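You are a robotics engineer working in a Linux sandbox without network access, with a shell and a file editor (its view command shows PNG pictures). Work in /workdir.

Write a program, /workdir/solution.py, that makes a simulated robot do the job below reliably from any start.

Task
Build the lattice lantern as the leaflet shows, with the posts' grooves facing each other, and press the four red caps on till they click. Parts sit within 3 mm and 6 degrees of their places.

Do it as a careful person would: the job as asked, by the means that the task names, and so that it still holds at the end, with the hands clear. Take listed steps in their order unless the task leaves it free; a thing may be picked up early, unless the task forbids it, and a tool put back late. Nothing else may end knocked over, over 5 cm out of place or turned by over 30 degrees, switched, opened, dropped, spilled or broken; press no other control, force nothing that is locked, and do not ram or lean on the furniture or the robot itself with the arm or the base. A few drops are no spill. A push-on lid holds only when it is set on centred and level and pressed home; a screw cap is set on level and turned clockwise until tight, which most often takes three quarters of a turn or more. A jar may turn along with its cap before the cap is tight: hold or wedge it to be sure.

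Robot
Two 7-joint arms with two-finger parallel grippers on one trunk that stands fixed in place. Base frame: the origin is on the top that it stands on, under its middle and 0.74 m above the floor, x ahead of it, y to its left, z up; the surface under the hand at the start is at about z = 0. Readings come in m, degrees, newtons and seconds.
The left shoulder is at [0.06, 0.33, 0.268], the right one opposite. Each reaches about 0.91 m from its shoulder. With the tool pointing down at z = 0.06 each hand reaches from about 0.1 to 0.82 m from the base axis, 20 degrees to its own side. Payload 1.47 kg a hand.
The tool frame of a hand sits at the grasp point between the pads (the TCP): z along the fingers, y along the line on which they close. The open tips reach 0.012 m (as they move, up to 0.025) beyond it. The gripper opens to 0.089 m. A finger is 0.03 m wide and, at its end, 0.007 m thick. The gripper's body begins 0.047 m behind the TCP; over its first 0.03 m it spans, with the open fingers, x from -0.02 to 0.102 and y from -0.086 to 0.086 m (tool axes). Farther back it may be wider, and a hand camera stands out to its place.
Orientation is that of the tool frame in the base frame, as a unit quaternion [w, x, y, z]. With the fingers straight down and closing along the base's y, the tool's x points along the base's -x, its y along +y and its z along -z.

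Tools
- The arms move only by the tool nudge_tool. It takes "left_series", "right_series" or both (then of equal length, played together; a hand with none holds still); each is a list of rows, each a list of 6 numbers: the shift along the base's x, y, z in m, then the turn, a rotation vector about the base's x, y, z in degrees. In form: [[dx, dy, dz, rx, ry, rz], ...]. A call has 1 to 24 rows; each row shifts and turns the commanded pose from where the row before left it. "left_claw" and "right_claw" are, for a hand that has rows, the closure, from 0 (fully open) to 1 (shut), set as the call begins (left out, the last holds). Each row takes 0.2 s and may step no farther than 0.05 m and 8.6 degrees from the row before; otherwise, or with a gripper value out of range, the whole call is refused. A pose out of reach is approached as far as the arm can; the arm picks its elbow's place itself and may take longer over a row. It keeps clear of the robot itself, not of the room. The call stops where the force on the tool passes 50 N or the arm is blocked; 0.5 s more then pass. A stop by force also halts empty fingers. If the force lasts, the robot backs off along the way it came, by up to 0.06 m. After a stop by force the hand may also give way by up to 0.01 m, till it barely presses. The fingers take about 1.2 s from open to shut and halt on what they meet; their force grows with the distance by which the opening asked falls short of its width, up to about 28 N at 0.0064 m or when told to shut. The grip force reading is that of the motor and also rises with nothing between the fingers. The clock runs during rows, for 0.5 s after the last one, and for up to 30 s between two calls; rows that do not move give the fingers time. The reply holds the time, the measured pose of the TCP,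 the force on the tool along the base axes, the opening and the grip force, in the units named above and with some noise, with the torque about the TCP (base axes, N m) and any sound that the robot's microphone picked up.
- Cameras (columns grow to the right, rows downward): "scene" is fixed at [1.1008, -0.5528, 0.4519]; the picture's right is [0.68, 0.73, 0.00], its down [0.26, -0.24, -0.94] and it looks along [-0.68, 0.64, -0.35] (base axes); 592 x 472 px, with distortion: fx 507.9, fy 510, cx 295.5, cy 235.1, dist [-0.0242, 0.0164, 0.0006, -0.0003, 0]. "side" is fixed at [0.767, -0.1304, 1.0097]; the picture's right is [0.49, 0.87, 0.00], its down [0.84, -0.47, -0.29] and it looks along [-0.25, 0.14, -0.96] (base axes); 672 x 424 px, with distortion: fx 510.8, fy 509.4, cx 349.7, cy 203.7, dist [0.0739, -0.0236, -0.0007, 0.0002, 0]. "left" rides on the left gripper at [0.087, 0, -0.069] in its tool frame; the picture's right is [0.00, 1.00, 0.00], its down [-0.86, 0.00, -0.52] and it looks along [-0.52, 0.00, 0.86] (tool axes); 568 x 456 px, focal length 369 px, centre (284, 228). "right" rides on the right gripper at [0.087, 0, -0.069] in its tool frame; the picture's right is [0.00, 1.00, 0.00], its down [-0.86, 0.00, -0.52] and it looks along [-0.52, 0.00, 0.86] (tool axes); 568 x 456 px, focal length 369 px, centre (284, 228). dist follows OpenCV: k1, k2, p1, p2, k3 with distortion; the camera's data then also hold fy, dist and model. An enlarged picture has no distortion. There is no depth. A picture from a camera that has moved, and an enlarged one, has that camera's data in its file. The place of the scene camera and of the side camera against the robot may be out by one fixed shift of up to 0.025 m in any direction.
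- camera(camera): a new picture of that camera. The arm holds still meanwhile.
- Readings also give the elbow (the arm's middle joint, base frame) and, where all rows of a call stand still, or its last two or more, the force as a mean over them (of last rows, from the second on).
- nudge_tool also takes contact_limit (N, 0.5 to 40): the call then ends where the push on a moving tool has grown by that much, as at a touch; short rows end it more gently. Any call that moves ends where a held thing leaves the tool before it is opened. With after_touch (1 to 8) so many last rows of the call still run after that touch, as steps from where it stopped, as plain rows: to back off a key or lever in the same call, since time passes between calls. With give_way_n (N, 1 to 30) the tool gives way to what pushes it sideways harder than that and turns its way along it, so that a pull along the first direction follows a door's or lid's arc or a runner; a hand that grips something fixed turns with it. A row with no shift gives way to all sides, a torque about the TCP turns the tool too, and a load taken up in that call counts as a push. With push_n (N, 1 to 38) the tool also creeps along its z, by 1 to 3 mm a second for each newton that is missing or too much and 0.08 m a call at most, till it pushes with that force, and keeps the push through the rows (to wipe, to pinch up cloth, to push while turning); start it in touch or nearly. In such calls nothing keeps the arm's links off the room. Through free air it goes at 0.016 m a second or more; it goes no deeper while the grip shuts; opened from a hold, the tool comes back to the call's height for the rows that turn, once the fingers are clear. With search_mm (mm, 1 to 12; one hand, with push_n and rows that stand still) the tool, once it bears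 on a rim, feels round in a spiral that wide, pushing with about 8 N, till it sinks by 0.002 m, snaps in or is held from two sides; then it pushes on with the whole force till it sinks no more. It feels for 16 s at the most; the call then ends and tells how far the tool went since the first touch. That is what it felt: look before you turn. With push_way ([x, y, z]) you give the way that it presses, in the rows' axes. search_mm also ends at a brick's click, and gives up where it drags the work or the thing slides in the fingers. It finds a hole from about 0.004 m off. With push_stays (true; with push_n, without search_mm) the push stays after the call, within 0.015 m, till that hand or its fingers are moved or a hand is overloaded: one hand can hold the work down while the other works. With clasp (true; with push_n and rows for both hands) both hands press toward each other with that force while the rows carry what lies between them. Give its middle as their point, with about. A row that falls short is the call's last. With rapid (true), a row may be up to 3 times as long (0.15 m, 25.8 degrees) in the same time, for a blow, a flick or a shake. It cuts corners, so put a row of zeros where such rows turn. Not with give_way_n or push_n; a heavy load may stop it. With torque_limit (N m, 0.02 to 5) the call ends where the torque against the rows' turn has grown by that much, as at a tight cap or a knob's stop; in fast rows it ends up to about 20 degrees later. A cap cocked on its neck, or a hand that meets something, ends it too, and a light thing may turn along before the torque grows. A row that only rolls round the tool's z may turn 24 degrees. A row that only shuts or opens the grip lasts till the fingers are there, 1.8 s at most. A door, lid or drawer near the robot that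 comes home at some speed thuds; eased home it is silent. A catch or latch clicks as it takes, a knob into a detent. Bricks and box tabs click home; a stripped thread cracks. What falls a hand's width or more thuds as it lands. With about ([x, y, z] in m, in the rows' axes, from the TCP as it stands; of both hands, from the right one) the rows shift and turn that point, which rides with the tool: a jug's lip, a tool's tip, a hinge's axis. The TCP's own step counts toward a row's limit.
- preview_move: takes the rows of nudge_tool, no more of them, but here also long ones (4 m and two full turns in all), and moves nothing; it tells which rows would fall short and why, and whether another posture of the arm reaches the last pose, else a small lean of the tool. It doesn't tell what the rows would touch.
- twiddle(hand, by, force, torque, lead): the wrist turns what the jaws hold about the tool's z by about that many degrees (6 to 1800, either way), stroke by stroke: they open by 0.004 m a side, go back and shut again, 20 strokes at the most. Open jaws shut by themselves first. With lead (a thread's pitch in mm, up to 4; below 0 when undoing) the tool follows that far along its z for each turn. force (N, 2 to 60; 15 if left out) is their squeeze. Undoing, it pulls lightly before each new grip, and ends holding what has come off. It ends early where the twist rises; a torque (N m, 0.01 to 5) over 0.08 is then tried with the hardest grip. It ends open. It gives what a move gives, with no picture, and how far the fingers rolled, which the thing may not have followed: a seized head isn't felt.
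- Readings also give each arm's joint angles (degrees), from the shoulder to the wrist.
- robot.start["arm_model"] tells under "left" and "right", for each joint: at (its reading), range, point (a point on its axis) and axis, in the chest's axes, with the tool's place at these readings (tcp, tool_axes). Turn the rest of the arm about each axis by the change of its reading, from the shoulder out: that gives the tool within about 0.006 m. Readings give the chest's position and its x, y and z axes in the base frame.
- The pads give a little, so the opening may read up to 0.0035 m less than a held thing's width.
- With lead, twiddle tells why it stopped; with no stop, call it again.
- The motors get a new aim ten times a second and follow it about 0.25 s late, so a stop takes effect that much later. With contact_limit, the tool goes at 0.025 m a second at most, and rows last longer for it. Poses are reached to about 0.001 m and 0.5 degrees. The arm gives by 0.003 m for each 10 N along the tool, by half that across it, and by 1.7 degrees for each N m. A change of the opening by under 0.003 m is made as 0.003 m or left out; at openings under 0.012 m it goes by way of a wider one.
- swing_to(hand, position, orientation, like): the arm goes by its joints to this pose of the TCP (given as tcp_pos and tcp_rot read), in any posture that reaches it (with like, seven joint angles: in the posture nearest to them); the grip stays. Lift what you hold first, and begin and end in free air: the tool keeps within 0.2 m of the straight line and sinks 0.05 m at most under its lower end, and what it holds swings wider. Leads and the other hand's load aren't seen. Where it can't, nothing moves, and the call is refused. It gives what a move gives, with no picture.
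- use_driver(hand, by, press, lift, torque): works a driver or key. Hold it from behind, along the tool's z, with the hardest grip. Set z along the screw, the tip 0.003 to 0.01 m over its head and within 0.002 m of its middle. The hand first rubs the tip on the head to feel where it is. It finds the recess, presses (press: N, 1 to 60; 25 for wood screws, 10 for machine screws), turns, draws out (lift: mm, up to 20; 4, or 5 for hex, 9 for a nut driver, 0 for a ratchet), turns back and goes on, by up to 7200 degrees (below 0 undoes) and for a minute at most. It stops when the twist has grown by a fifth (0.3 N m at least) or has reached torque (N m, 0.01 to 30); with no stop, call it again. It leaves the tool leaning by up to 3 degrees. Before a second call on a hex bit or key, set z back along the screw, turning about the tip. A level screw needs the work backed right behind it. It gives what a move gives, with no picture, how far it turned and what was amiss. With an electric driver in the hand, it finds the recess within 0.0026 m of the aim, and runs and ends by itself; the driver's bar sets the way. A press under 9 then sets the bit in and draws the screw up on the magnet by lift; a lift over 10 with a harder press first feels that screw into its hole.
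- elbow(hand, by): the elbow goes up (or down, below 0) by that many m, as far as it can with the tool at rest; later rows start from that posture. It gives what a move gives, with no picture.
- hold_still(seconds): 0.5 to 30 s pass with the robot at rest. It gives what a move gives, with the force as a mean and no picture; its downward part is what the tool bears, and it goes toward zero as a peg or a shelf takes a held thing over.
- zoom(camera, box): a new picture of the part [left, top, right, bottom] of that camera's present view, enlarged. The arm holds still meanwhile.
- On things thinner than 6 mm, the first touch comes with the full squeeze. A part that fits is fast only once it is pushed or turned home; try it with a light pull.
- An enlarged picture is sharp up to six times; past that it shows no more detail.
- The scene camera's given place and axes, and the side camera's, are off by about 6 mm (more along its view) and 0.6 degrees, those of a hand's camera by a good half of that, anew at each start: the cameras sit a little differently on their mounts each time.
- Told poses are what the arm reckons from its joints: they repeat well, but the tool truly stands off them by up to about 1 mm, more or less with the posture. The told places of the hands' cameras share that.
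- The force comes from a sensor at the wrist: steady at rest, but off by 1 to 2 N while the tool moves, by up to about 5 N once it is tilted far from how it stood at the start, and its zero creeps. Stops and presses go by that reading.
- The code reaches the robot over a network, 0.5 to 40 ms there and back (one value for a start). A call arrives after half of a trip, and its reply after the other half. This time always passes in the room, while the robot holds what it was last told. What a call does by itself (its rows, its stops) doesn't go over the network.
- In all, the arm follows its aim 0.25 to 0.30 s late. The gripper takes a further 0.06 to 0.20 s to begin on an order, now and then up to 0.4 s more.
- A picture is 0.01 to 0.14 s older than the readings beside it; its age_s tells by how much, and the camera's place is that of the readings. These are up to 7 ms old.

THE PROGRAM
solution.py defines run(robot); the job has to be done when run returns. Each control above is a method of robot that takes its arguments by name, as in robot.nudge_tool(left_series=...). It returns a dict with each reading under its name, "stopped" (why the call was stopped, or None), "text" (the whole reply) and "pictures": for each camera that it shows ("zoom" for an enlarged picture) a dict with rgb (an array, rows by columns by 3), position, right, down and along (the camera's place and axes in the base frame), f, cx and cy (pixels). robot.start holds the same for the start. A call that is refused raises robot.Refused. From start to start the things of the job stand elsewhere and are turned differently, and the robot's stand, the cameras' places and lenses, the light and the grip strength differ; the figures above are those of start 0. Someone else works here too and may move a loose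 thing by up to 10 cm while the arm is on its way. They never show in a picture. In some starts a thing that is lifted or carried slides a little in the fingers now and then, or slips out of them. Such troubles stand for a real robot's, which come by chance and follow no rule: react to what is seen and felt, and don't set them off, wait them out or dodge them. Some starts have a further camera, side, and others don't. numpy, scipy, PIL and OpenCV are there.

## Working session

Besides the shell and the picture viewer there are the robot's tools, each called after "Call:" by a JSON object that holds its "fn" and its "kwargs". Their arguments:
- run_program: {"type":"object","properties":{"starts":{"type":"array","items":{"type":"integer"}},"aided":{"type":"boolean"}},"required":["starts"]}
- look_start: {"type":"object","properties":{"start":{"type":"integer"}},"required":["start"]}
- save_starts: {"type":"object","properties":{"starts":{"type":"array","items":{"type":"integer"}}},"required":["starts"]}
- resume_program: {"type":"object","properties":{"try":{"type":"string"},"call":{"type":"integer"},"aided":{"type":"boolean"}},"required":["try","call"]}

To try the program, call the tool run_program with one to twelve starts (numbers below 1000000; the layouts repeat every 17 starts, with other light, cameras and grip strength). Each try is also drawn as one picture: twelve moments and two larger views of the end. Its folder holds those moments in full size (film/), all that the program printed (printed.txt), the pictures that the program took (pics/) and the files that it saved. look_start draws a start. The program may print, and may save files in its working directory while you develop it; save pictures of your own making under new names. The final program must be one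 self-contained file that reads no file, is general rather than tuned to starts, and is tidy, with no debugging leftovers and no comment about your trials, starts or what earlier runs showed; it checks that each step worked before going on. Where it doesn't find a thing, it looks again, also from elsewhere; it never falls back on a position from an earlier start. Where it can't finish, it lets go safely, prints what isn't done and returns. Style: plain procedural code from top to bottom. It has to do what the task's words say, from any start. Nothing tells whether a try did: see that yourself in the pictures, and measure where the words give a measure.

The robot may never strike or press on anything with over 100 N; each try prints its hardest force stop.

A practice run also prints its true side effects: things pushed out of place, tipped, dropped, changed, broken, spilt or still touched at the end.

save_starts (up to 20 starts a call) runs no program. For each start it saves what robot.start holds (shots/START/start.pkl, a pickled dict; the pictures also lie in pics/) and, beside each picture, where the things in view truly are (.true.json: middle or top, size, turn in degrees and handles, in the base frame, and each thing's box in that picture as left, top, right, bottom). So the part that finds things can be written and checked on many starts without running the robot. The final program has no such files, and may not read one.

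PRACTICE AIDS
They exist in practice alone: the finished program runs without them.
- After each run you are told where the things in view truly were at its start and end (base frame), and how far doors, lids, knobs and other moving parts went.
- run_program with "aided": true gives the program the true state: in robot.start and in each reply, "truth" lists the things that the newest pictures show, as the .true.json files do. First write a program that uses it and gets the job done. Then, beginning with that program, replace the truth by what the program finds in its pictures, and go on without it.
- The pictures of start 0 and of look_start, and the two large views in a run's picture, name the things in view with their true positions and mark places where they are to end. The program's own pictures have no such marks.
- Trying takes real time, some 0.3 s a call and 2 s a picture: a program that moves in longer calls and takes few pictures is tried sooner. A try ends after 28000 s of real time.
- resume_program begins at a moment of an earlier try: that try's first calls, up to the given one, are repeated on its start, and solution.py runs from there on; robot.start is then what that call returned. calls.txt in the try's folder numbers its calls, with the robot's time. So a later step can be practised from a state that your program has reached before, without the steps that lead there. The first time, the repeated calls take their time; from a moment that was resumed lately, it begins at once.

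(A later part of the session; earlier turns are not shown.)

```bash
cd /workdir && cat src/60_plan.py
```

```text
# ---------------------------------------------------------------- planning how a part gets to its seat

def built():
    """The base and the parts that are built onto it."""
    return [part for part in PARTS if part["kind"] == "base" or "seat" in part]


def loose(kind):
    return [part for part in PARTS if part["kind"] == kind and "seat" not in part]


def free_seats(kind):
    """For each empty seat of this kind, by its number, the poses in which a part fills it."""
    base, step = loose("base")[0]["pose"], STEPS[kind]
    taken = [part["seat"] for part in PARTS if part["kind"] == kind and "seat" in part]
    return {seat: np.array([base @ turn("z", 90 * seat) @ shift(*step["at"]) @ turn("z", yaw)
                            for yaw in range(0, 360, step["same"])])
            for seat in range(COUNTS[kind]) if seat not in taken}


def squared(kind, pose):
    """The pose of a round part, rolled about its axis to a set turn; that of any other part as it is."""
    if kind not in ROUND:
        return pose
    x = carry(inv(pose), pose[:3, 3] + (ROOM["mat"][:3, 0] if abs(pose[2, 2]) > 0.98 else [0, 0, 1]))
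    return pose @ turn("z", np.degrees(np.arctan2(x[1], x[0])))


def plain_grips(kind):
    """A part's grips: its pose in the hand, the tool's pose as it closes on it, the width, the openings and a cost.

    A cup that is upside down is best taken at a slant, so that it can be laid on its side.
    """
    facings = dict(r=[turn("z", yaw) for yaw in range(0, 360, 30)], x=[turn("z", 90), turn("z", -90)],
                   y=[np.eye(4), turn("z", 180)], z=[turn("x", 90), turn("x", -90)])
    grips = []
    for (axis, width, centre, depths, asides, extra), quarter in product(GRIPS[kind], range(4 if kind == "frame" else 1)):
        middle, palm = turn("z", 90 * quarter) @ shift(*np.divide(centre, 1000)), hand_boxes(width / 1000)[10:]
        for facing, pitch, depth, aside in product(facings[axis], range(0, 360, 15), depths, asides):
            at, back = middle @ facing @ turn("y", pitch), shift(aside / 1000, 0, depth / 1000 - finger_tip(width / 1000))
            hold = inv(at @ back)
            cost = extra + 0.6 * depths.index(depth) + 25 * max(hold[2, 2] - 0.7, 0) * (kind == "cup")
            if distance_to(palm, carry(hold, SHAPES[kind]["skin"])) > 0.003:
                grips += [dict(hold=hold, grab=at @ turn("x", lean) @ back, width=width / 1000, plays=(0.024, 0.014, 0.007),
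                               scoop=np.zeros(3), jam=0, slope=0.65, cost=cost + abs(lean) / 15)
                          for lean in ((0, 15, -15) if kind == "rail" else (0,))]
    return grips


def hooking_grips():
    """Grips for a fallen panel: one finger goes at a slant under an edge, and the panel turns in as the fingers shut.

    Where the gap is low, the finger comes down beside the edge and then scoops under it.
    """
    middle, grips = shift(*SHAPES["panel"]["middle"]), []
    slants = ((0, 0), (15, 0), (30, 0), (45, 0), (30, 0.007), (45, 0.007))
    for facing, aside, pitch, depth in product((0, 180), (0, 0.03, -0.03), (0, 30, -30), (0.014, 0.008, 0.005)):
        edge = shift(aside, 0, 0.097) @ turn("z", facing) @ turn("y", 180)
        reach = turn("y", pitch) @ shift(z=depth - 0.016 * abs(np.tan(np.radians(pitch))) / 2 - finger_tip(0.006))
        hold, cost = inv(edge @ reach), 30 * abs(aside) + abs(pitch) / 20 + 0.025 / depth
        for quarter, side, (lean, scoop) in product(range(4), (1, -1), slants):
            clear = 0.006 - scoop * np.sin(np.radians(lean))
            opening = clear + 0.013 + (depth + 0.003) * np.tan(np.radians(lean))
            under = shift(0, -0.003 * side, -scoop) @ turn("x", side * lean) @ shift(y=(opening / 2 - clear) * side)
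            at = middle @ turn("y", 90 * quarter) @ inv(middle) @ edge
            grips.append(dict(hold=hold, grab=at @ under @ reach, scoop=scoop * at[:3, 2], width=0.006,
                              plays=(opening - 0.006,), jam=0.015, slope=0.42, cost=cost + lean / 20 + 50 * scoop))
    return grips


def make_grips():
    for kind in STEPS:
        SHAPES[kind]["grips"] = plain_grips(kind)
    SHAPES["panel"]["hooks"] = hooking_grips()


def swept_hand(width, back=BACK):
    """The boxes that the hand sweeps as it draws back along the fingers."""
    return hand_boxes(width) - [[0, 0, back], [0, 0, 0]]


def access(hand, poses, *moves):
    """The cost of working at each tool pose, and the joint angles there, drawn back from it and after each move."""
    cost, joints = postures(hand, poses, poses @ shift(z=-BACK), *(move @ poses for move in moves))
    for shunned in ARMS[hand]["shunned"]:
        cost += 1.5 * (np.abs(poses - shunned).max(axis=(1, 2)) < 0.1) + (norm((poses - shunned)[:, :3, 3], axis=1) < 0.02)
    stretch = norm(poses[:, :2, 3] - ARMS[hand]["point"][0, :2], axis=1)
    return cost + 2.5 * (1 + poses[:, 2, 2]) + 6 * np.maximum(stretch - 0.55, 0), joints


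def in_sight(hand, pose, point):
    """Whether nothing stands between the camera, at this tool pose, and a point."""
    line = np.linspace(point, (pose @ ARMS[hand]["mount"])[:3, 3], 24)[3:]
    return ROOM["tree"].query(line)[0].min() > 0.008


def pickings(hand, kind, pose):
    """The ways in which this hand can take a part that lies at this pose."""
    ways = []
    fallen = kind == "panel" and pose[2, 2] < 0.97
    for grip in SHAPES[kind]["grips"] + (SHAPES[kind]["hooks"] if fallen else []):
        if pose[2, :3] @ grip["grab"][:3, 2] > -grip["slope"]:
            continue
        grab = pose @ grip["grab"]
        back = grab @ shift(z=-BACK)
        if floor_room(grab, hand_boxes(grip["width"])) < 0.001 or box_room(back, hand_boxes(FULL_OPENING)) < 0.006:
            continue
        if any(box_room(shift(z=z) @ grab, hand_boxes(grip["width"])) < 0.003 for z in (0.025, 0.05, 0.075)):
            continue
        for play in grip["plays"]:
            opening = grip["width"] + play
            room = box_room(grab, swept_hand(opening)) if floor_room(grab, hand_boxes(opening)) > 0.001 else 0
            if room > min(play / 5, 0.004):
                cost = grip["cost"] + max(1 - room / 0.008, 0) + 0.004 / play + 3 * abs(grab[2, 1])
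                cost += 2 * (not in_sight(hand, back, carry(grab, [0, 0, 0.01])))
                ways.append(dict(grip, hand=hand, opening=opening, cost=cost))
                break
    if not ways:
        return []
    costs, (_, drawn, _) = access(hand, np.array([pose @ way["grab"] for way in ways]), shift(z=0.06))
    return [dict(way, cost=way["cost"] + cost, joints=joints) for way, cost, joints in zip(ways, costs, drawn) if cost < np.inf]


def placing(hand, hold, width, goals, depth, drop):
    """The best way to set a held part into one of these poses, or None: the goal, and how far above it to let go."""
    goals = goals[(goals @ inv(hold))[:, 2, 2] < 0.1]
    if not len(goals):
        return None
    poses = goals @ inv(hold)
    costs, (_, _, above) = access(hand, poses, shift(z=depth + HOVER))
    best, hand_out = dict(cost=np.inf), swept_hand(width + RELEASE)
    for number in np.argsort(costs):
        for rise in np.arange(0, drop + 0.001, 0.002):
            cost, pose = costs[number] + rise * 100, shift(z=rise) @ poses[number]
            if cost >= best["cost"]:
                break
            room = box_room(pose, hand_out) if floor_room(pose, hand_out) > 0.0005 else 0
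            if room > 0.001 and all(box_room(shift(z=z) @ pose, hand_boxes(width)) > 0.001 for z in (0.015, 0.03, 0.05)):
                cost += max(1 - room / 0.006, 0) + 1.5 * (pose[2, 0] < -0.8)
                best = min(best, dict(cost=cost, goal=goals[number], rise=rise, joints=above[number]), key=cost_of)
    return best if best["cost"] < np.inf else None


def seating(hand, kind, hold, width):
    """For each free seat that this hand can fill with a part so held, the best way.

    A post that cannot go in with its grooves facing the others is stood there anyhow, to be taken again from above.
    """
    ways, step = {}, STEPS[kind]
    for seat, goals in free_seats(kind).items():
        way = placing(hand, hold, width, goals, step["depth"], step["drop"])
        if not way and kind == "post":
            way = placing(hand, hold, width, goals @ [turn("z", yaw) for yaw in (90, 180, 270)], step["depth"], 0)
            way = way and dict(way, cost=way["cost"] + DETOUR / 2)
        if way:
            ways[seat] = way
    return ways


def transfers(kind, part, pose, known):
    """The best way to take the part from this pose for each free seat, and for laying it down (seat None)."""
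    seats = free_seats(kind)
    best = {seat: dict(cost=100 * DETOUR) for seat in [*seats, None]}
    for hand in HANDS:
        map_room(hand, part, parked=True)
        for way in sorted(pickings(hand, kind, pose), key=cost_of)[:40]:
            if way["cost"] > max(best[seat]["cost"] for seat in seats):
                break
            key = (hand, way["hold"].tobytes())
            if key not in known:
                known[key] = seating(hand, kind, way["hold"], way["width"])
            for seat, then in [*known[key].items(), (None, dict(cost=DETOUR))]:
                best[seat] = min(best[seat], dict(way, part=part, seat=seat, cost=way["cost"] + then["cost"]), key=cost_of)
    return best


def fumbles(part):
    """How often a part has been taken in vain from where it lies."""
    return sum(kind == part["kind"] and apart(kind, pose, part["pose"])[0] < 0.004 for kind, pose in ROOM["fumbled"])


def at_side(pose):
    """Whether a seat lies at the lantern's left or right, where a hand can also come in level."""
    return abs((inv(ROOM["mat"]) @ (pose - loose("base")[0]["pose"]))[1, 3]) > 0.027


def making_way():
    """The transfer of a rail from a seat at a side to one that a rail lying on its face cannot be brought to, or None."""
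    seats = free_seats("rail")
    if any(at_side(goals[0]) for goals in seats.values()) or any(abs(part["pose"][2, 2]) > 0.3 for part in loose("rail")):
        return None
    movable = [part for part in built() if part["kind"] == "rail" and at_side(part["pose"])]
    ways = [way for part in movable for seat, way in transfers("rail", part, part["pose"], {}).items() if seat in seats]
    return min((way for way in ways if "part" in way), key=cost_of, default=None)


def choose(kind):
    """The next transfer of a part of this kind (or None), and the parts that cannot be taken where they lie.

    The seats are shared out so that the other parts can follow. Those at the sides, the easiest to reach, come last.
    """
    table, stuck, known, seats = [], [], {}, free_seats(kind)
    for part in loose(kind):
        part["pose"] = squared(kind, part["pose"])
        ways = transfers(kind, part, part["pose"], known)
        table.append([min(ways[seat], ways[None], key=cost_of) for seat in seats])
        if fumbles(part) > 1 or all("part" not in way for way in table[-1]):
            stuck.append(part)
    aside = [at_side(goals[0]) for goals in seats.values()]
    pairs = zip(*linear_sum_assignment([[way["cost"] for way in row] for row in table]))
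    ways = [dict(table[row][column], cost=table[row][column]["cost"] + 10 * aside[column]) for row, column in pairs]
    return min((way for way in ways if "part" in way), key=cost_of, default=None), stuck


def free_places(kind, rests):
    """Poses in which a part rests on the mat, clear of all else: five lists, each with all its turns, the best first."""
    spots = grid(ROOM["mat"], MAT_HALF, 0.02).reshape(-1, 3) + [0, 0, MAT_TOP]
    things, skin = KDTree(ROOM["cloud"][ROOM["cloud"][:, 2] < 0.1, :2]), SHAPES[kind]["skin"]
    reach = np.max([norm(spots - ARMS[hand]["point"][0], axis=1) for hand in HANDS], axis=0)
    places = [[] for _ in range(5)]
    for rest, yaw in product(rests, range(0, 360, 45)):
        pose = turn("z", heading(ROOM["mat"]) + yaw) @ resting(kind, rest)
        outline = spots[:, None] + carry(pose, skin[::len(skin) // 120 + 1])
        room = things.query(outline[..., :2], distance_upper_bound=0.06)[0].min(axis=1).clip(0, 0.06)
        cost = np.where((room > 0.01) & ground(outline, -0.012).all(axis=1), reach - 3 * room, np.inf)
        for some in places:
            if cost.min() < np.inf:
                spot = spots[cost.argmin()]
                some.append(shift(*spot) @ pose)
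                cost[norm(spots - spot, axis=1) < 0.1] = np.inf
    return places


def stopover(hand):
    """The way to lay the held part down: so that it can be taken to a seat, else where it was taken, else as it hangs."""
    arm, known = ARMS[hand], {}
    part, kind = arm["held"], arm["held"]["kind"]
    rolls = np.array([turn("z", roll) for roll in range(0, 360, 30 if kind in ROUND else 90 if kind == "post" else 360)])
    rests = [tilt for tilt, _, _ in SHAPES[kind]["rests"][kind in ("post", "panel"):]] + [turn("x", -90)] * (kind == "rail")

    def setting(pose, extra=0):
        map_room(hand, parked=True)
        way = placing(hand, arm["hold"], arm["width"], pose @ rolls, 0.025, 0.008)
        return [dict(way, cost=way["cost"] + extra)] if way else []

    ways = setting(part["pose"], DETOUR + 5 * fumbles(part))
    for places in free_places(kind, rests):
        for way in [way for pose in places for way in setting(pose)]:
            onward = transfers(kind, part, squared(kind, way["goal"]), known)
            ways.append(dict(way, cost=way["cost"] + min(map(cost_of, onward.values()))))
        if any(way["cost"] < 6 for way in ways):
            break
    if not ways:
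        ways = [way for places in free_places(kind, [pointing(0) @ arm["hold"]]) for pose in places for way in setting(pose)]
    if not ways:
        raise Setback("there is no free spot")
    return min(ways, key=cost_of)


def drag_paths(part):
    """The paths along which a part can be drawn over what it lies on, shortest first: length, corner and end."""
    kind, mat = part["kind"], ROOM["mat"]
    skin, middle = carry(part["pose"], SHAPES[kind]["skin"]), carry(part["pose"], SHAPES[kind]["middle"])
    low = skin[skin[:, 2] < MAT_TOP - 0.005]
    here = carry(inv(mat), middle)[:2]
    bounds = TABLE if len(low) else np.array([0.01 - MAT_HALF, MAT_HALF - 0.01])

    def room(offset):
        place = here + offset @ mat[:3, :2]
        if (place < np.minimum(bounds[0], here) - 1e-6).any() or (place > np.maximum(bounds[1], here) + 1e-6).any():
            return -1
        rooms = [outside(name, carry(inv(pose), skin + offset)).min() for name, pose in standing(part)
                 if norm(carry(pose, SHAPES[name]["middle"]) - middle - offset) < SHAPES[name]["radius"] + 0.08]
        return min([(np.abs(carry(inv(mat), low + offset)[:, :2]) - MAT_HALF).max(axis=1).min(initial=1), *rooms])

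    def walk(start, step, count):
        return list(takewhile(lambda offset: room(offset) > need, (start + step * n for n in range(1, count))))

    start = np.zeros(3)
    need = np.clip(room(start) - 0.001, -0.004, 0.004)
    corners = [start, *walk(start, 0.02 * mat[:3, 1], 20), *walk(start, -0.02 * mat[:3, 1], 20)]
    paths = [(norm(corner) + norm(end - corner), corner, end) for corner in corners
             for end in [corner, *walk(corner, 0.002 * mat[:3, 0], 50)[::-4], *walk(corner, -0.002 * mat[:3, 0], 50)[::-4]]]
    return sorted((path for path in paths if path[0] > 0.005), key=lambda path: path[0])


def touching(part, corner, end):
    """The best way to rest the shut fingers on a part while it is drawn along a path: hand, tool pose and joints."""
    kind, pose = part["kind"], part["pose"]
    skin, middle = carry(pose, SHAPES[kind]["skin"]), carry(pose, SHAPES[kind]["middle"])
    top = shift(*middle[:2], skin[np.argsort(norm(skin[:, :2] - middle[:2], axis=1))[:30], 2].max())
    lengthwise = np.degrees(np.arctan2(*pose[1::-1, 2 if kind in ROUND else 0]))
    turns = list(product(range(0, 360, 45), (0, 15, -15, 30, -30)))
    poses = np.array([top @ pointing(lengthwise + yaw) @ turn("x", lean) @ shift(0, 0.007 * np.sign(lean), -finger_tip(0))
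                      for yaw, lean in turns])
    shifts = [shift(*offset) for offset in (*np.linspace(0 * corner, corner, 9), *np.linspace(corner, end, 4))]
    ways = [dict(cost=np.inf)]
    for hand in HANDS:
        map_room(hand, part, parked=True)
        costs, (_, drawn, *_) = access(hand, poses, shifts[4], shifts[8], shifts[-1], shifts[-1] @ shift(z=BACK))
        ways += [dict(hand=hand, touch=touch, joints=joints, cost=cost + 2 * (yaw % 180 != 0))
                 for touch, joints, cost, (yaw, _) in zip(poses, drawn, costs, turns)
                 if cost < np.inf and all(box_room(moved @ touch, swept_hand(0)) > 0.002 for moved in shifts)]
    return min(ways, key=cost_of)


def dragging(part):
    """The best way to draw a low part to where it can be gripped, or None."""
    kind, best, known, longest = part["kind"], dict(cost=np.inf), {}, 1
    if carry(part["pose"], SHAPES[kind]["corners"])[:, 2].max() > 0.06:
        return None
    for length, corner, end in drag_paths(part):
        if length > longest:
            break
        onward = min(transfers(kind, part, squared(kind, shift(*end) @ part["pose"]), known).values(), key=cost_of)
        if "part" in onward and onward["cost"] < best["cost"]:
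            way = touching(part, corner, end)
            best = min(best, dict(way, path=(corner, end), cost=onward["cost"] + way["cost"] / 4 + 4 * length), key=cost_of)
            longest = min(longest, length + 0.05 if best["cost"] < np.inf else 1)
    return best if "hand" in best else None
```

```bash
cd /workdir && cat src/70_steps.py src/80_run.py
```

```text
# ---------------------------------------------------------------- taking and fitting a part

def push_on(hand):
    """The force on the tool at rest."""
    nudge(hand, [[0] * 6] * 2)
    return np.array(NOW[hand + "_contact_force"])


def advance(hand, pose, limit, speed=0.025):
    """Moves to a pose, but stops at a push of limit newtons. Returns how far short of the pose the tool ends."""
    start = tool(hand)
    slide(hand, pose, speed, contact_limit=limit)
    return (pose - tool(hand))[:3, 3] @ unit((pose - start)[:3, 3])


def withdraw(hand, distance=BACK):
    """Draws the hand back along its fingers."""
    slide(hand, tool(hand) @ shift(z=-distance), 0.06)


def lift(hand, height):
    """Raises the hand by up to this much, as far as the arm reaches."""
    for rise in np.arange(height, 0.005, -0.02):
        joints, spare = solve_arm(hand, shift(z=rise) @ tool(hand), joints_now(hand))
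        if spare[0] > -2 and arm_room(hand, joints)[0] > 0.005:
            return slide(hand, shift(z=rise) @ tool(hand), 0.06)


def fetch(way):
    """Takes a part in the way planned."""
    hand, part = way["hand"], way["part"]
    arm, kind, planned = ARMS[hand], part["kind"], part["pose"]
    dbg("FETCH", kind, hand, "seat", way["seat"], "cost", way["cost"], "hold", mmdeg(way["hold"]), "open", way["opening"])  #DBG
    take_turn(hand)
    open_to(hand, FULL_OPENING)
    with shunning(hand, planned @ way["grab"]):
        travel(hand, planned @ way["grab"] @ shift(z=-BACK), way["joints"])
        measure_part(hand, part)
    grab = part["pose"] @ way["grab"]
    map_room(hand, part)
    distance, angle = apart(kind, planned, part["pose"])
    if (distance > 0.012 or angle > 12 or box_room(grab, swept_hand(way["opening"])) < 0.001
            or floor_room(grab, hand_boxes(way["width"])) < 0.0003):
        raise Setback(f"the {kind} lies otherwise than it seemed")
    glide(hand, grab @ shift(z=-BACK))
    open_to(hand, way["opening"])
    try:
        with shunning(hand, grab):
            close_in(hand, part, grab, way)
    except Setback:
        ROOM["fumbled"].append((kind, part["pose"]))
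        open_to(hand, way["opening"])
        slide(hand, grab @ shift(z=-BACK), 0.06)
        raise
    arm.update(held=part, hold=way["hold"], width=way["width"], seat=way["seat"], tries=0)
    part.pop("seat", None)
    PARTS[:] = [known for known in PARTS if known is part or "seat" in known
                or overlap((known["kind"], known["pose"]), (kind, part["pose"])) < 0.2]
    lift(hand, next((rise for rise in np.arange(0.07, 0.2, 0.02) if hand_room(hand, shift(z=rise) @ grab) > 0.018), 0.2))


def close_in(hand, part, grab, way):
    """Brings the open fingers round a part, after a last look at it, and shuts them."""
    kind = part["kind"]
    glide(hand, grab @ shift(z=-0.045))
    view = snap(hand, around(kind, part["pose"], 0.006))
    motion, support, _ = fit([view], [(kind, part["pose"])], standing(part), (1.5, 1.5, 0.5, 0.5, 0.5, 2))
    dbg("last look", apart(kind, part["pose"], motion @ part["pose"])[0] * 1000, support)  #DBG
    if support < 0.3 or apart(kind, part["pose"], motion @ part["pose"])[0] > 0.003:
        raise Setback(f"the {kind} has moved")
    if advance(hand, grab @ shift(z=-0.004), 5) > 0.002 or advance(hand, grab, 5, 0.008) > 0.002:
        raise Setback(f"the fingers met something beside the {kind}")
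    if way["scoop"].any():
        advance(hand, shift(*part["pose"][:3, :3] @ way["scoop"]) @ grab, 4, 0.008)
    nudge(hand, [[0] * 6], **{hand + "_claw": 1.0})
    dbg("gripped", NOW[hand + "_width"], "off", step_to(hand, grab) * [1e3, 1e3, 1e3, 1, 1, 1], NOW[hand + "_contact_force"])  #DBG
    if not -0.0035 < NOW[hand + "_width"] - way["width"] < 0.0035 + way["jam"]:
        raise Setback(f"the fingers did not close on the {kind} as they should")


def drag(part, way):
    """Draws a part along under the tips of the shut fingers."""
    hand, touch, (corner, end) = way["hand"], way["touch"], way["path"]
    dbg("DRAG", hand, mmdeg(touch), corner * 1000, end * 1000, way["cost"])  #DBG
    ARMS[hand]["shunned"].append(touch)
    take_turn(hand)
    open_to(hand, 0)
    travel(hand, touch @ shift(z=-BACK), way["joints"])
    if advance(hand, touch @ shift(z=-0.008), 4) > 0.002 or advance(hand, touch @ shift(z=0.006), 2, 0.004) < 0.0015:
        withdraw(hand)
        raise Lost(f"the {part['kind']} is not felt where it was seen")
    dbg("touched", step_to(hand, touch) * 1000)  #DBG
    for leg in (corner, end - corner):
        count = int(np.ceil(norm(leg) / 0.004))
        if count:
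            nudge(hand, [[0] * 6] + [[*leg / count, 0, 0, 0]] * count, push_n=6, push_way=[0, 0, -1])
            dbg("leg", step_to(hand, touch) * 1000, NOW[hand + "_contact_force"])  #DBG
    withdraw(hand)
    part["pose"] = shift(*end) @ part["pose"]
    inspect(part)


def let_go(hand):
    """Opens the fingers as far as there is room for and draws them back."""
    arm = ARMS[hand]
    arm["held"]["pose"] = tool(hand) @ arm["hold"]
    widths = [min(arm["width"] + play, FULL_OPENING) for play in (0.024, 0.014, RELEASE)]
    open_to(hand, next((width for width in widths if box_room(tool(hand), swept_hand(width)) > 0.002), widths[-1]))
    arm["held"] = None
    withdraw(hand)


def feel_in(hand, kind, goal):
    """Lowers the held part into its seat's mouth, trying a little to each side where it lands on the rim."""
    arm, depth = ARMS[hand], STEPS[kind]["depth"]
    trials = [np.multiply(trial, sign) for trial in TRIALS[(arm["tries"] - 1) % len(TRIALS)] for sign in (1, -1)]
    for x, y, yaw in np.array([(0, 0, 0), *trials]) * STEPS[kind]["play"]:
        aim = goal @ twist([x, y, 0, 0, 0, yaw / 0.05]) @ inv(arm["hold"])
        for above in (0.008, 0.004, 0.002):
            if advance(hand, shift(z=depth + above) @ aim, 4, 0.025 if above > 0.005 else 0.01) > 0.0025:
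                raise Setback(f"the {kind} met something above its seat")
        free = push_on(hand)
        off = step_to(hand, shift(z=depth + 0.002) @ aim) * [1e3, 1e3, 1e3, 1, 1, 1]  #DBG
        short = advance(hand, shift(z=depth - 0.006) @ aim, 3, 0.003)
        dbg("feel", np.array([x, y, yaw]) * 1000, "off", off, "sunk", 6 - short * 1000, "force", push_on(hand) - free, (np.array(NOW[hand + "_moment"]) * 100))  #DBG
        if short < 0.003:
            return aim, free
        slide(hand, shift(z=0.006) @ tool(hand), 0.03)
    raise Setback(f"the {kind} did not go in")


def push_home(hand, kind, aim, free, rise):
    """Lowers a part that has entered its seat until it is home, or as far as the fingers may go."""
    end = shift(z=rise if rise else -0.0015) @ aim
    while tool(hand)[2, 3] > end[2, 3] + 0.007:
        if advance(hand, shift(z=max(tool(hand)[2, 3] - end[2, 3] - 0.03, 0.004)) @ end, 8) > 0.0015:
            break
    for limit in (5, 15, 30):
        short = advance(hand, end, limit, 0.005)
        push = push_on(hand)[2] - free[2]
        dbg("push", limit, "short", short * 1000, "force", np.array(NOW[hand + "_contact_force"]) - free)  #DBG
        if short < 0.0026:
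            break
    nudge(hand, [[0, 0, max(push, 0) / STIFFNESS, 0, 0, 0]])


def press(part, home):
    """Presses a part down from above with shut fingers. Returns the hand, and how far above its seat the part ends."""
    kind, goal = part["kind"], loose("base")[0]["pose"] @ home
    rim_point = [0, dict(cup=0.0226, frame=0.055).get(kind, 0), SHAPES[kind]["corners"][:, 2].max()]
    top = max((carry(turn("z", yaw), rim_point) for yaw in range(0, 360, 90)), key=lambda point: part["pose"][2, :3] @ point)
    poses = np.array([shift(*carry(part["pose"], top)) @ pointing(heading(goal) + yaw) @ shift(z=-finger_tip(0))
                      for yaw in range(0, 360, 30)])
    ways = []
    for hand in HANDS:
        map_room(hand, part, parked=True)
        costs, (_, drawn, _) = access(hand, poses, shift(z=0.02))
        ways += [dict(hand=hand, pose=pose, joints=joints, cost=cost + np.abs(joints - joints_now(hand)).max() / 200)
                 for pose, joints, cost in zip(poses, drawn, costs) if box_room(pose, swept_hand(0)) > 0.003]
    way = min(ways, key=cost_of, default=dict(cost=np.inf))
    if way["cost"] == np.inf:
        raise Setback(f"the {kind} cannot be pressed")
    hand, pose = way["hand"], way["pose"]
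    take_turn(hand)
    open_to(hand, 0)
    with shunning(hand, pose):
        travel(hand, pose @ shift(z=-BACK), way["joints"])
    for back in (0.025, 0.008):
        advance(hand, pose @ shift(z=-back), 5)
    free = push_on(hand)[2]
    for force in (18, 29, 38) if kind == "cap" else (18,):
        advance(hand, pose @ shift(z=0.03), max(force + free - push_on(hand)[2], 2), 0.004)
        dbg("stage", force, NOW[hand + "_contact_force"], NOW["clicks"])  #DBG
        if NOW["clicks"]:
            break
    proud = tool(hand)[2, 3] - finger_tip(0) - carry(goal, top)[2]
    dbg("pressed", kind, hand, "by", (pose[2, 3] - tool(hand)[2, 3]) * 1000, "proud", proud * 1000, push_on(hand), NOW["clicks"])  #DBG
    slide(hand, pose @ shift(z=-BACK), 0.06)
    return hand, proud


def settle(hand, part, seat, home):
    """Checks a part in its seat, and presses it home if it is not. A cap is home once it has clicked."""
    kind = part["kind"]
    aside, proud, angle = measure_fit(hand, part, home)
    for _ in range(3):
        if aside > 0.005 or angle > 12 or (NOW["clicks"] if kind == "cap" else proud < 0.002):
            break
        hand, proud = press(part, home)
        if not NOW["clicks"]:
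            aside, _, angle = measure_fit(hand, part, home)
    if kind == "cap" and NOW["clicks"]:
        part["pose"] = loose("base")[0]["pose"] @ home
    elif aside > 0.003 or proud > 0.002 or angle > 5:
        part["misfit"] = True
        raise Setback(f"the {kind} does not sit right")
    elif kind == "cap":
        print("A cap was pressed down fully, but no click was heard.")
    part.update(seat=seat, home=home)


def deliver(hand):
    """Builds the held part in, or lays it down where it can be taken better."""
    arm = ARMS[hand]
    part, kind = arm["held"], arm["held"]["kind"]
    take_turn(hand)
    ways = seating(hand, kind, arm["hold"], arm["width"]) if arm["seat"] is not None and arm["tries"] < 5 else {}
    if not ways:
        return lay_down(hand)
    seat = arm["seat"] if arm["seat"] in ways else min(ways, key=lambda number: ways[number]["cost"])
    way, hover = ways[seat], shift(z=STEPS[kind]["depth"] + HOVER)
    home = home_of(kind, seat, way["goal"])
    arm["tries"] += 1
    dbg("DELIVER", kind, "seat", seat, "rise", way["rise"], "q", way["joints"].round())  #DBG
    with shunning(hand, way["goal"] @ inv(arm["hold"])):
        travel(hand, hover @ way["goal"] @ inv(arm["hold"]), way["joints"])
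        goal = measure_seat(hand, kind, way["goal"])
        glide(hand, hover @ goal @ inv(arm["hold"]))
        if not measure_hold(hand, goal[:3, 3] + [0, 0, STEPS[kind]["depth"]]):
            arm["tries"] += 1
            raise Setback(f"the {kind} is not seen in the hand")
    NOW["clicks"] = 0
    try:
        push_home(hand, kind, *feel_in(hand, kind, goal), way["rise"])
    except Setback:
        lift(hand, HOVER)
        raise
    let_go(hand)
    settle(hand, part, seat, home)


def lay_down(hand):
    """Lays the held part on a free spot of the mat."""
    arm, way = ARMS[hand], stopover(hand)
    part = arm["held"]
    dbg("LAY DOWN", mmdeg(way["goal"]), way["rise"])  #DBG
    map_room(hand)
    with shunning(hand, way["goal"] @ inv(arm["hold"])):
        travel(hand, shift(z=0.025 + HOVER) @ way["goal"] @ inv(arm["hold"]), way["joints"])
    measure_hold(hand, way["goal"][:3, 3])
    pose = shift(z=way["rise"]) @ way["goal"] @ inv(arm["hold"])
    advance(hand, shift(z=0.005) @ pose, 5)
    advance(hand, pose, 3, 0.005)
    ROOM["fumbled"].append((part["kind"], part["pose"]))
    arm["shunned"].append(part["pose"] @ inv(arm["hold"]))
    let_go(hand)
    part["pose"] = way["goal"]


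# ---------------------------------------------------------------- the job

def holder():
    """The hand that holds a part, or None. A part that has left the fingers is looked for."""
    for hand, arm in ARMS.items():
        if arm["held"]:
            push_on(hand)
            if NOW[hand + "_width"] > max(arm["width"] / 3, 0.003):
                return hand
            part, arm["held"] = arm["held"], None
            PARTS[:] = [known for known in PARTS if known is not part]
            raise Lost(f"the {part['kind']} has left the fingers")
    return None


def to_do():
    """The kinds of parts that are still to be built in, in the leaflet's order."""
    return [kind for kind in STEPS if sum(part["kind"] == kind for part in built()) < COUNTS[kind]]


def knocked_out(views, part):
    """Whether the views show a part, which merely stood in its seat, somewhere else."""
    kind, pose = part["kind"], part["pose"]
    near = shift(*carry(pose, SHAPES[kind]["middle"]))
    poses = find(views, kind, 1, standing(part), near, (0.2, 0.2), [(pose, -0.2)], [(near, (0.08, 0.08, 0.02))])
    return any(apart(kind, pose, found)[0] > 0.006 for found in poses)


def look_again(variant):
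    """Surveys the work area anew, and finds the lantern and the loose parts in it."""
    views = survey(variant)
    if not measure_lantern(views):
        base = loose("base")[0]["pose"]
        for found in find(views, "base", 1, standing(*built()), ROOM["mat"], MAT_HALF):
            for part in built():
                part["pose"] = like("frame", found, base) @ inv(base) @ part["pose"]
    inside = [part for kind in ("cup", "candle") for part in built() if part["kind"] == kind]
    if all(part["kind"] != "panel" for part in built()):
        for part in dropwhile(lambda part: not knocked_out(views, part), inside):
            dbg("KNOCKED OUT", part["kind"])  #DBG
            del part["seat"]
    kind = to_do()[0]
    NOW.setdefault("dbg surveys", {})[NOW["calls"]] = (kind, [_slim(v) for v in views], _copy.deepcopy(PARTS))  #DBG
    for name in [kind, *(name for name in STEPS if name != kind)]:
        take_stock(views, [name], kind)


def work_on(kind):
    """Does the next thing that brings a part of this kind nearer to its seat."""
    hand = holder()
    if hand:
        return deliver(hand)
    if not loose(kind):
        raise Lost(f"no {kind} is seen")
    for part, (seat, goals) in product(loose(kind), free_seats(kind).items()):
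        distance, angle = apart(kind, goals[0], part["pose"])
        if distance < 0.006 and angle < 10 and "misfit" not in part:
            home = home_of(kind, seat, part["pose"])
            part.update(pose=like(kind, part["pose"], goals[0]), misfit=True)
            NOW["clicks"] = 0
            return settle(press(part, home)[0], part, seat, home)
    way, stuck = choose(kind)
    for part in loose(kind):
        on_table = carry(part["pose"], SHAPES[kind]["corners"])[:, 2].min() < MAT_TOP / 2
        if "inspected" not in part and (on_table or any(part is one for one in stuck)):
            return inspect(part)
    for part in stuck:
        plan = dragging(part)
        if plan:
            return drag(part, plan)
    if way is None:
        raise Lost(f"no {kind} can be gripped where it lies")
    fetch((kind == "rail" and way["seat"] is None and making_way()) or way)


def build():
    """Fits the parts in their order, until all are in or the attempts for one kind are used up."""
    attempts = {kind: 20 + 8 * COUNTS[kind] for kind in STEPS}
    lost, surveys = False, 0
    while to_do() and attempts[to_do()[0]]:
        attempts[to_do()[0]] -= 1
        try:
            if lost:
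                look_again(surveys)
                lost, surveys = False, surveys + 1
            work_on(to_do()[0])
        except Setback as setback:
            print(f"Trying again: {setback}.")
            dbg("SETBACK", setback)  #DBG
            lost = isinstance(setback, Lost)


def stand_clear():
    """Lays down what a hand still holds, and parks both arms."""
    for _ in range(4):
        with suppress(Setback):
            hand = holder()
            if hand:
                take_turn(hand)
                lay_down(hand)
    for hand in HANDS * 2:
        with suppress(Setback):
            park(hand)


def run(robot):
    try:
        get_ready(robot)
        build()
    except Setback as setback:
        print(f"Giving up: {setback}.")
    stand_clear()
    print(f"Not done: {', '.join(to_do())}." if to_do() else "The lantern is built.")
```

View /workdir/runs/028_start109/film.png

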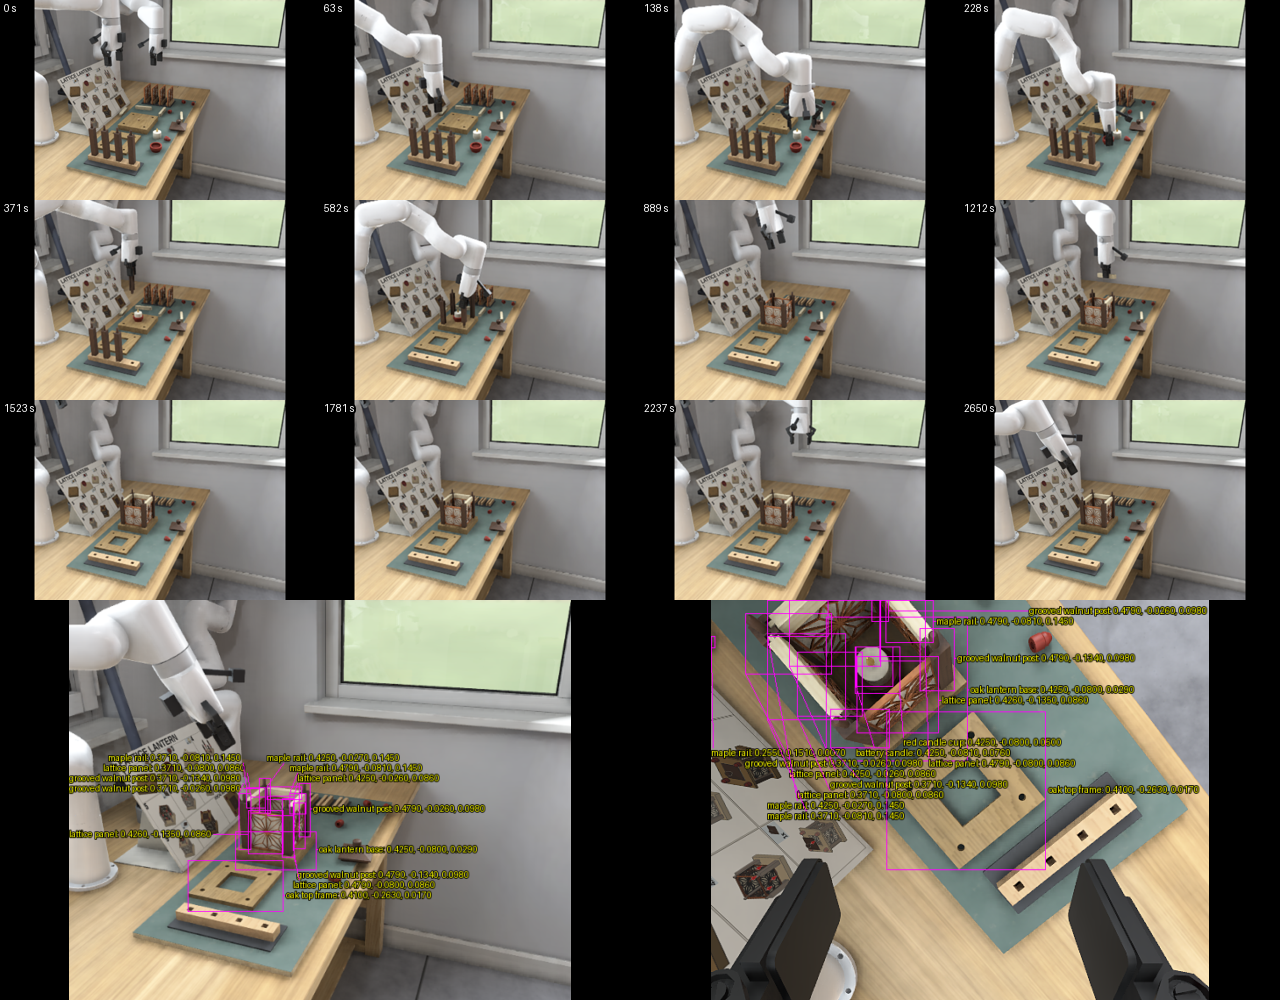

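```bash
cd /workdir && sed -n '260,285p;352,364p' runs/028_start109/dbg.txt | cut -c1-200; echo; grep -A4 'DRAG' runs/02[01]_start{41,58,24,7}/dbg.txt 2>/dev/null | cut -c1-200 | head -60; ls runs | grep -E 'start(7|24|41|58)$'; cat /tmp/pic.py; cat /tmp/c.py
```

```text
[659 878s]   scene (-0.0 -0.0 -0.4|0.00 -0.00 -0.00) 0.8842
[659 878s] seated panel [ 0.  -0.5 -0.1] 0.1021 [(1.66, 0.93, 0), (1.63, 0.95, 0.05), (1.46, 0.94, 0.2)] 
[659 878s] -- checkpoint
[670 895s]    scores rail [(1.66, 0.05), (1.56, 0), (1.49, 0), (1.47, 0.1)]
[670 895s] measured rail (269.3 49.1 -0.4|16.81 5.85 92.71) -> (263.9 47.5 7.6|66.93 76.29 73.03) 
[670 895s] -- checkpoint
[670 895s] DRAG right (286.7 50.4 35.1|-112.08 -126.84 16.70) [ 0.1 20.   0. ] [ 2.1 20.   0. ] 8.1745
[674 918s] touched [  -0.3   -0.6   -2.7  -84.5   89.9 -366.7]
[675 920s] leg [  -1.3  -20.1   -1.8  -63.4   91.2 -206.3] [0.3, -2.1, 5.5]
[676 921s] leg [  -2.4  -20.7   -1.8    0.7   14.7 -376.5] [-0.5, -2.2, 5.8]
[688 936s]    scores rail [(1.9, 0.05), (1.61, 0), (1.34, 0), (1.33, 0)]
[688 936s] measured rail (266.0 67.5 7.6|66.93 76.29 73.03) -> (263.2 50.1 7.2|65.13 73.59 75.40) 
[688 936s] -- checkpoint
[688 936s] DRAG left (291.0 53.7 31.3|-103.85 -117.96 31.61) [ 0.2 40.   0. ] [ 0.2 40.   0. ] 9.4715
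[697 967s] touched [ -2.1  -0.8  -3.6  47.8  98.3 -40.2]
[698 970s] leg [ -1.3 -40.8   2.9 -25.4  15.2 -17.9] [-0.5, 0.6, -0.1]
[712 988s]    scores rail [(1.77, 0.15), (1.57, 0.05), (1.54, 0.1), (1.53, 0)]
[712 988s] measured rail (263.3 90.1 7.2|65.13 73.59 75.40) -> (258.9 61.8 5.9|63.43 72.30 75.15) 
[712 988s] -- checkpoint
[712 988s] DRAG right (281.8 64.5 34.4|125.69 -111.71 -14.71) [  0.6 140.    0. ] [  2.6 140.    0. ] 11.4666
[719 1035s] touched [ -1.   -0.   -3.3  85.2  19.7 -61.3]
[721 1043s] leg [  -2.3 -140.1    8.6 -105.3  341.  -118.2] [-0.3, -3.7, 6.5]
[722 1044s] leg [  -2.5 -140.4    8.6 -256.2  171.1  -95.8] [-1.5, -2.7, 5.0]
[733 1060s]    scores rail [(0.93, 0), (0.9, 0.05), (0.83, 0.1), (0.57, 0.05)]
[733 1060s] measured rail (261.6 201.8 5.9|63.43 72.30 75.15) -> (225.6 145.1 1.0|2.77 -0.45 6.75) 
[733 1060s] -- checkpoint
[925 1393s] stock roof 1 of 1 (622.1 -45.2 11.1|-0.90 1.45 6.92)
[925 1393s] -- checkpoint
[934 1415s]    scores rail [(1.83, 0.05), (1.53, 0), (1.48, 0.1), (1.45, 0.1)]
[934 1415s] measured rail (262.1 109.2 -1.8|7.05 -0.40 94.74) -> (254.4 106.9 6.5|63.98 72.28 75.51) 
[934 1415s] -- checkpoint
[934 1415s] DRAG right (277.2 109.6 35.0|125.77 -111.61 -14.69) [  0.4 100.    0. ] [-23.6 100.1   0. ] 9.4053
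[942 1464s] touched [  -1.6    0.6   -2.5  -22.5  -56.6 -200.7]
[944 1470s] leg [  -0.6  -99.7    7.6  -22.5  -56.6 -200.7] [-1.0, -1.4, 0.8]
[945 1472s] leg [  19.5 -100.3    9.3 -275.6  491.8  -13.1] [2.2, -0.8, 5.5]
[956 1488s]    scores rail [(1.83, 0.05), (1.56, 0.1), (1.27, 0), (1.1, 0)]
[956 1488s] measured rail (230.8 207.0 6.5|63.98 72.28 75.51) -> (246.3 146.8 6.6|52.91 86.30 88.06) 
[956 1488s] -- checkpoint
[956 1488s] SETBACK no rail can be gripped where it lies

runs/021_start41/dbg.txt:[607 820s] DRAG right (285.2 51.1 34.3|126.63 -110.53 -14.55) [  0. 180.   0.] [-10. 180.   0.] 22.6974
runs/021_start41/dbg.txt-[612 850s] touched [  -1.2   -0.3   -2.6  226.5 -222.2   49.2]
runs/021_start41/dbg.txt-[614 858s] leg [  -1.4 -181.5    9.7  151.8 -307.8   60.4] [0.9, -4.3, 5.8]
runs/021_start41/dbg.txt-[615 859s] leg [   6.9 -182.1    9.8   -9.6 -147.   165.7] [3.5, -1.3, 4.4]
runs/021_start41/dbg.txt-[626 875s]    scores rail [(0.03, 0)]
--
runs/021_start41/dbg.txt:[662 933s] DRAG right (282.4 85.3 35.4|-111.45 -127.46 16.78) [  0. -40.   0.] [  8. -40.   0.] 9.0839
runs/021_start41/dbg.txt-[670 973s] touched [  -1.2    0.4   -0.9   12.1   96.  -271.3]
runs/021_start41/dbg.txt-[671 975s] leg [  -1.6   36.9   -1.1 -458.   -96.5 -206.5] [0.8, 1.9, 5.8]
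runs/021_start41/dbg.txt-[672 976s] leg [  -9.5   38.     0.3 -532.8 -182.  -195.3] [0.8, 1.3, 4.9]
runs/021_start41/dbg.txt-[684 992s]    scores rail [(1.65, 0.05), (1.11, 0), (1.01, 0), (0.73, 0), (0.66, 0), (0.63, 0), (0.24, 0.05), (0.22, 0.05), (0.14, 0.05), (1.04, 0.1), (0.91, 0.1)]
--
runs/021_start41/dbg.txt:[684 992s] DRAG right (268.3 72.5 39.5|120.11 134.06 -0.00) [  0. 140.   0.] [  2. 140.   0.] 8.8418
runs/021_start41/dbg.txt-[690 1037s] touched [   0.2   -0.1    2.2   -0.    -0.  -363.9]
runs/021_start41/dbg.txt-[692 1044s] leg [   0.3 -139.1    2.2   76.5   85.3 -363.9] [0.8, -3.1, 4.7]
runs/021_start41/dbg.txt-[693 1044s] leg [   0.2 -139.8    2.2   85.3  -76.5 -525.7] [-1.0, -3.5, 6.7]
runs/021_start41/dbg.txt-[704 1058s]    scores rail [(1.85, 0.05), (1.75, 0), (1.23, 0), (1.11, 0.05), (0.95, 0), (0.64, 0.05), (0.58, 0.05), (0.57, 0), (0.53, 0), (1.14, 0.1)]
--
runs/021_start41/dbg.txt:[704 1058s] DRAG right (284.4 173.2 35.5|124.82 -112.79 -14.85) [ 0. 40.  0.] [ 0. 40.  0.] 8.4743
runs/021_start41/dbg.txt-[710 1090s] touched [  -1.1    0.    -0.7  -90.7 -140.3   82.5]
runs/021_start41/dbg.txt-[711 1092s] leg [ -2.3 -40.    0.3 -14.5 -56.   71.4] [1.1, -3.9, 6.2]
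runs/021_start41/dbg.txt-[722 1108s]    scores rail [(1.88, 0.05), (1.66, 0), (1.37, 0), (0.84, 0), (0.7, 0), (0.67, 0.05), (0.64, 0.05), (0.43, 0.05), (0.31, 0), (1.29, 0.1)]
runs/021_start41/dbg.txt-[722 1108s] measured rail (261.5 210.9 7.2|65.02 72.06 74.44) -> (259.5 194.9 6.7|64.08 70.73 75.11) 
007_start24
011_start7
021_start41
023_start58
# pic.py run call[:fit-index] ... : pictures with the best fit made at each call
exec(open('/workdir/logv.py').read())
L=open_log(sys.argv[1]); ims=[]
pics=[c[0] for c in L['calls'] if c[1] in('camera','zoom')]
for a in sys.argv[2:]:
    if a[0]=='p':
        n=max(k for k in pics if k<=int(a[1:])); im=cv2.imread(picfile(n)); cv2.putText(im,str(n),(5,25),0,.8,(255,255,255),2); ims.append(im); continue
    n=int(a.rstrip('abc')); F=fits_at(n); f=max(F,key=lambda f:f['result'][1]); S=show(f)
    for i,im in enumerate(S):
        if a[-1] in 'abc' and 'abc'[i:i+1]!=a[-1]: continue
        cv2.putText(im,'%d %.2f'%(n,f['result'][1]),(5,25),0,.8,(255,255,255),2); ims.append(im)
ims=[cv2.resize(i,(480,385),interpolation=cv2.INTER_AREA) for i in ims]; c=3 if len(ims)>4 else 2
ims+=[0*ims[0]]*(-len(ims)%c)
cv2.imwrite('/workdir/v/a.png',np.vstack([np.hstack(ims[i:i+c]) for i in range(0,len(ims),c)]))
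exec(open('/workdir/logv.py').read())
L=open_log(sys.argv[1])
for a in sys.argv[2:]:
    x,y=a.split('-'); calls(int(x),int(y)); print()
```

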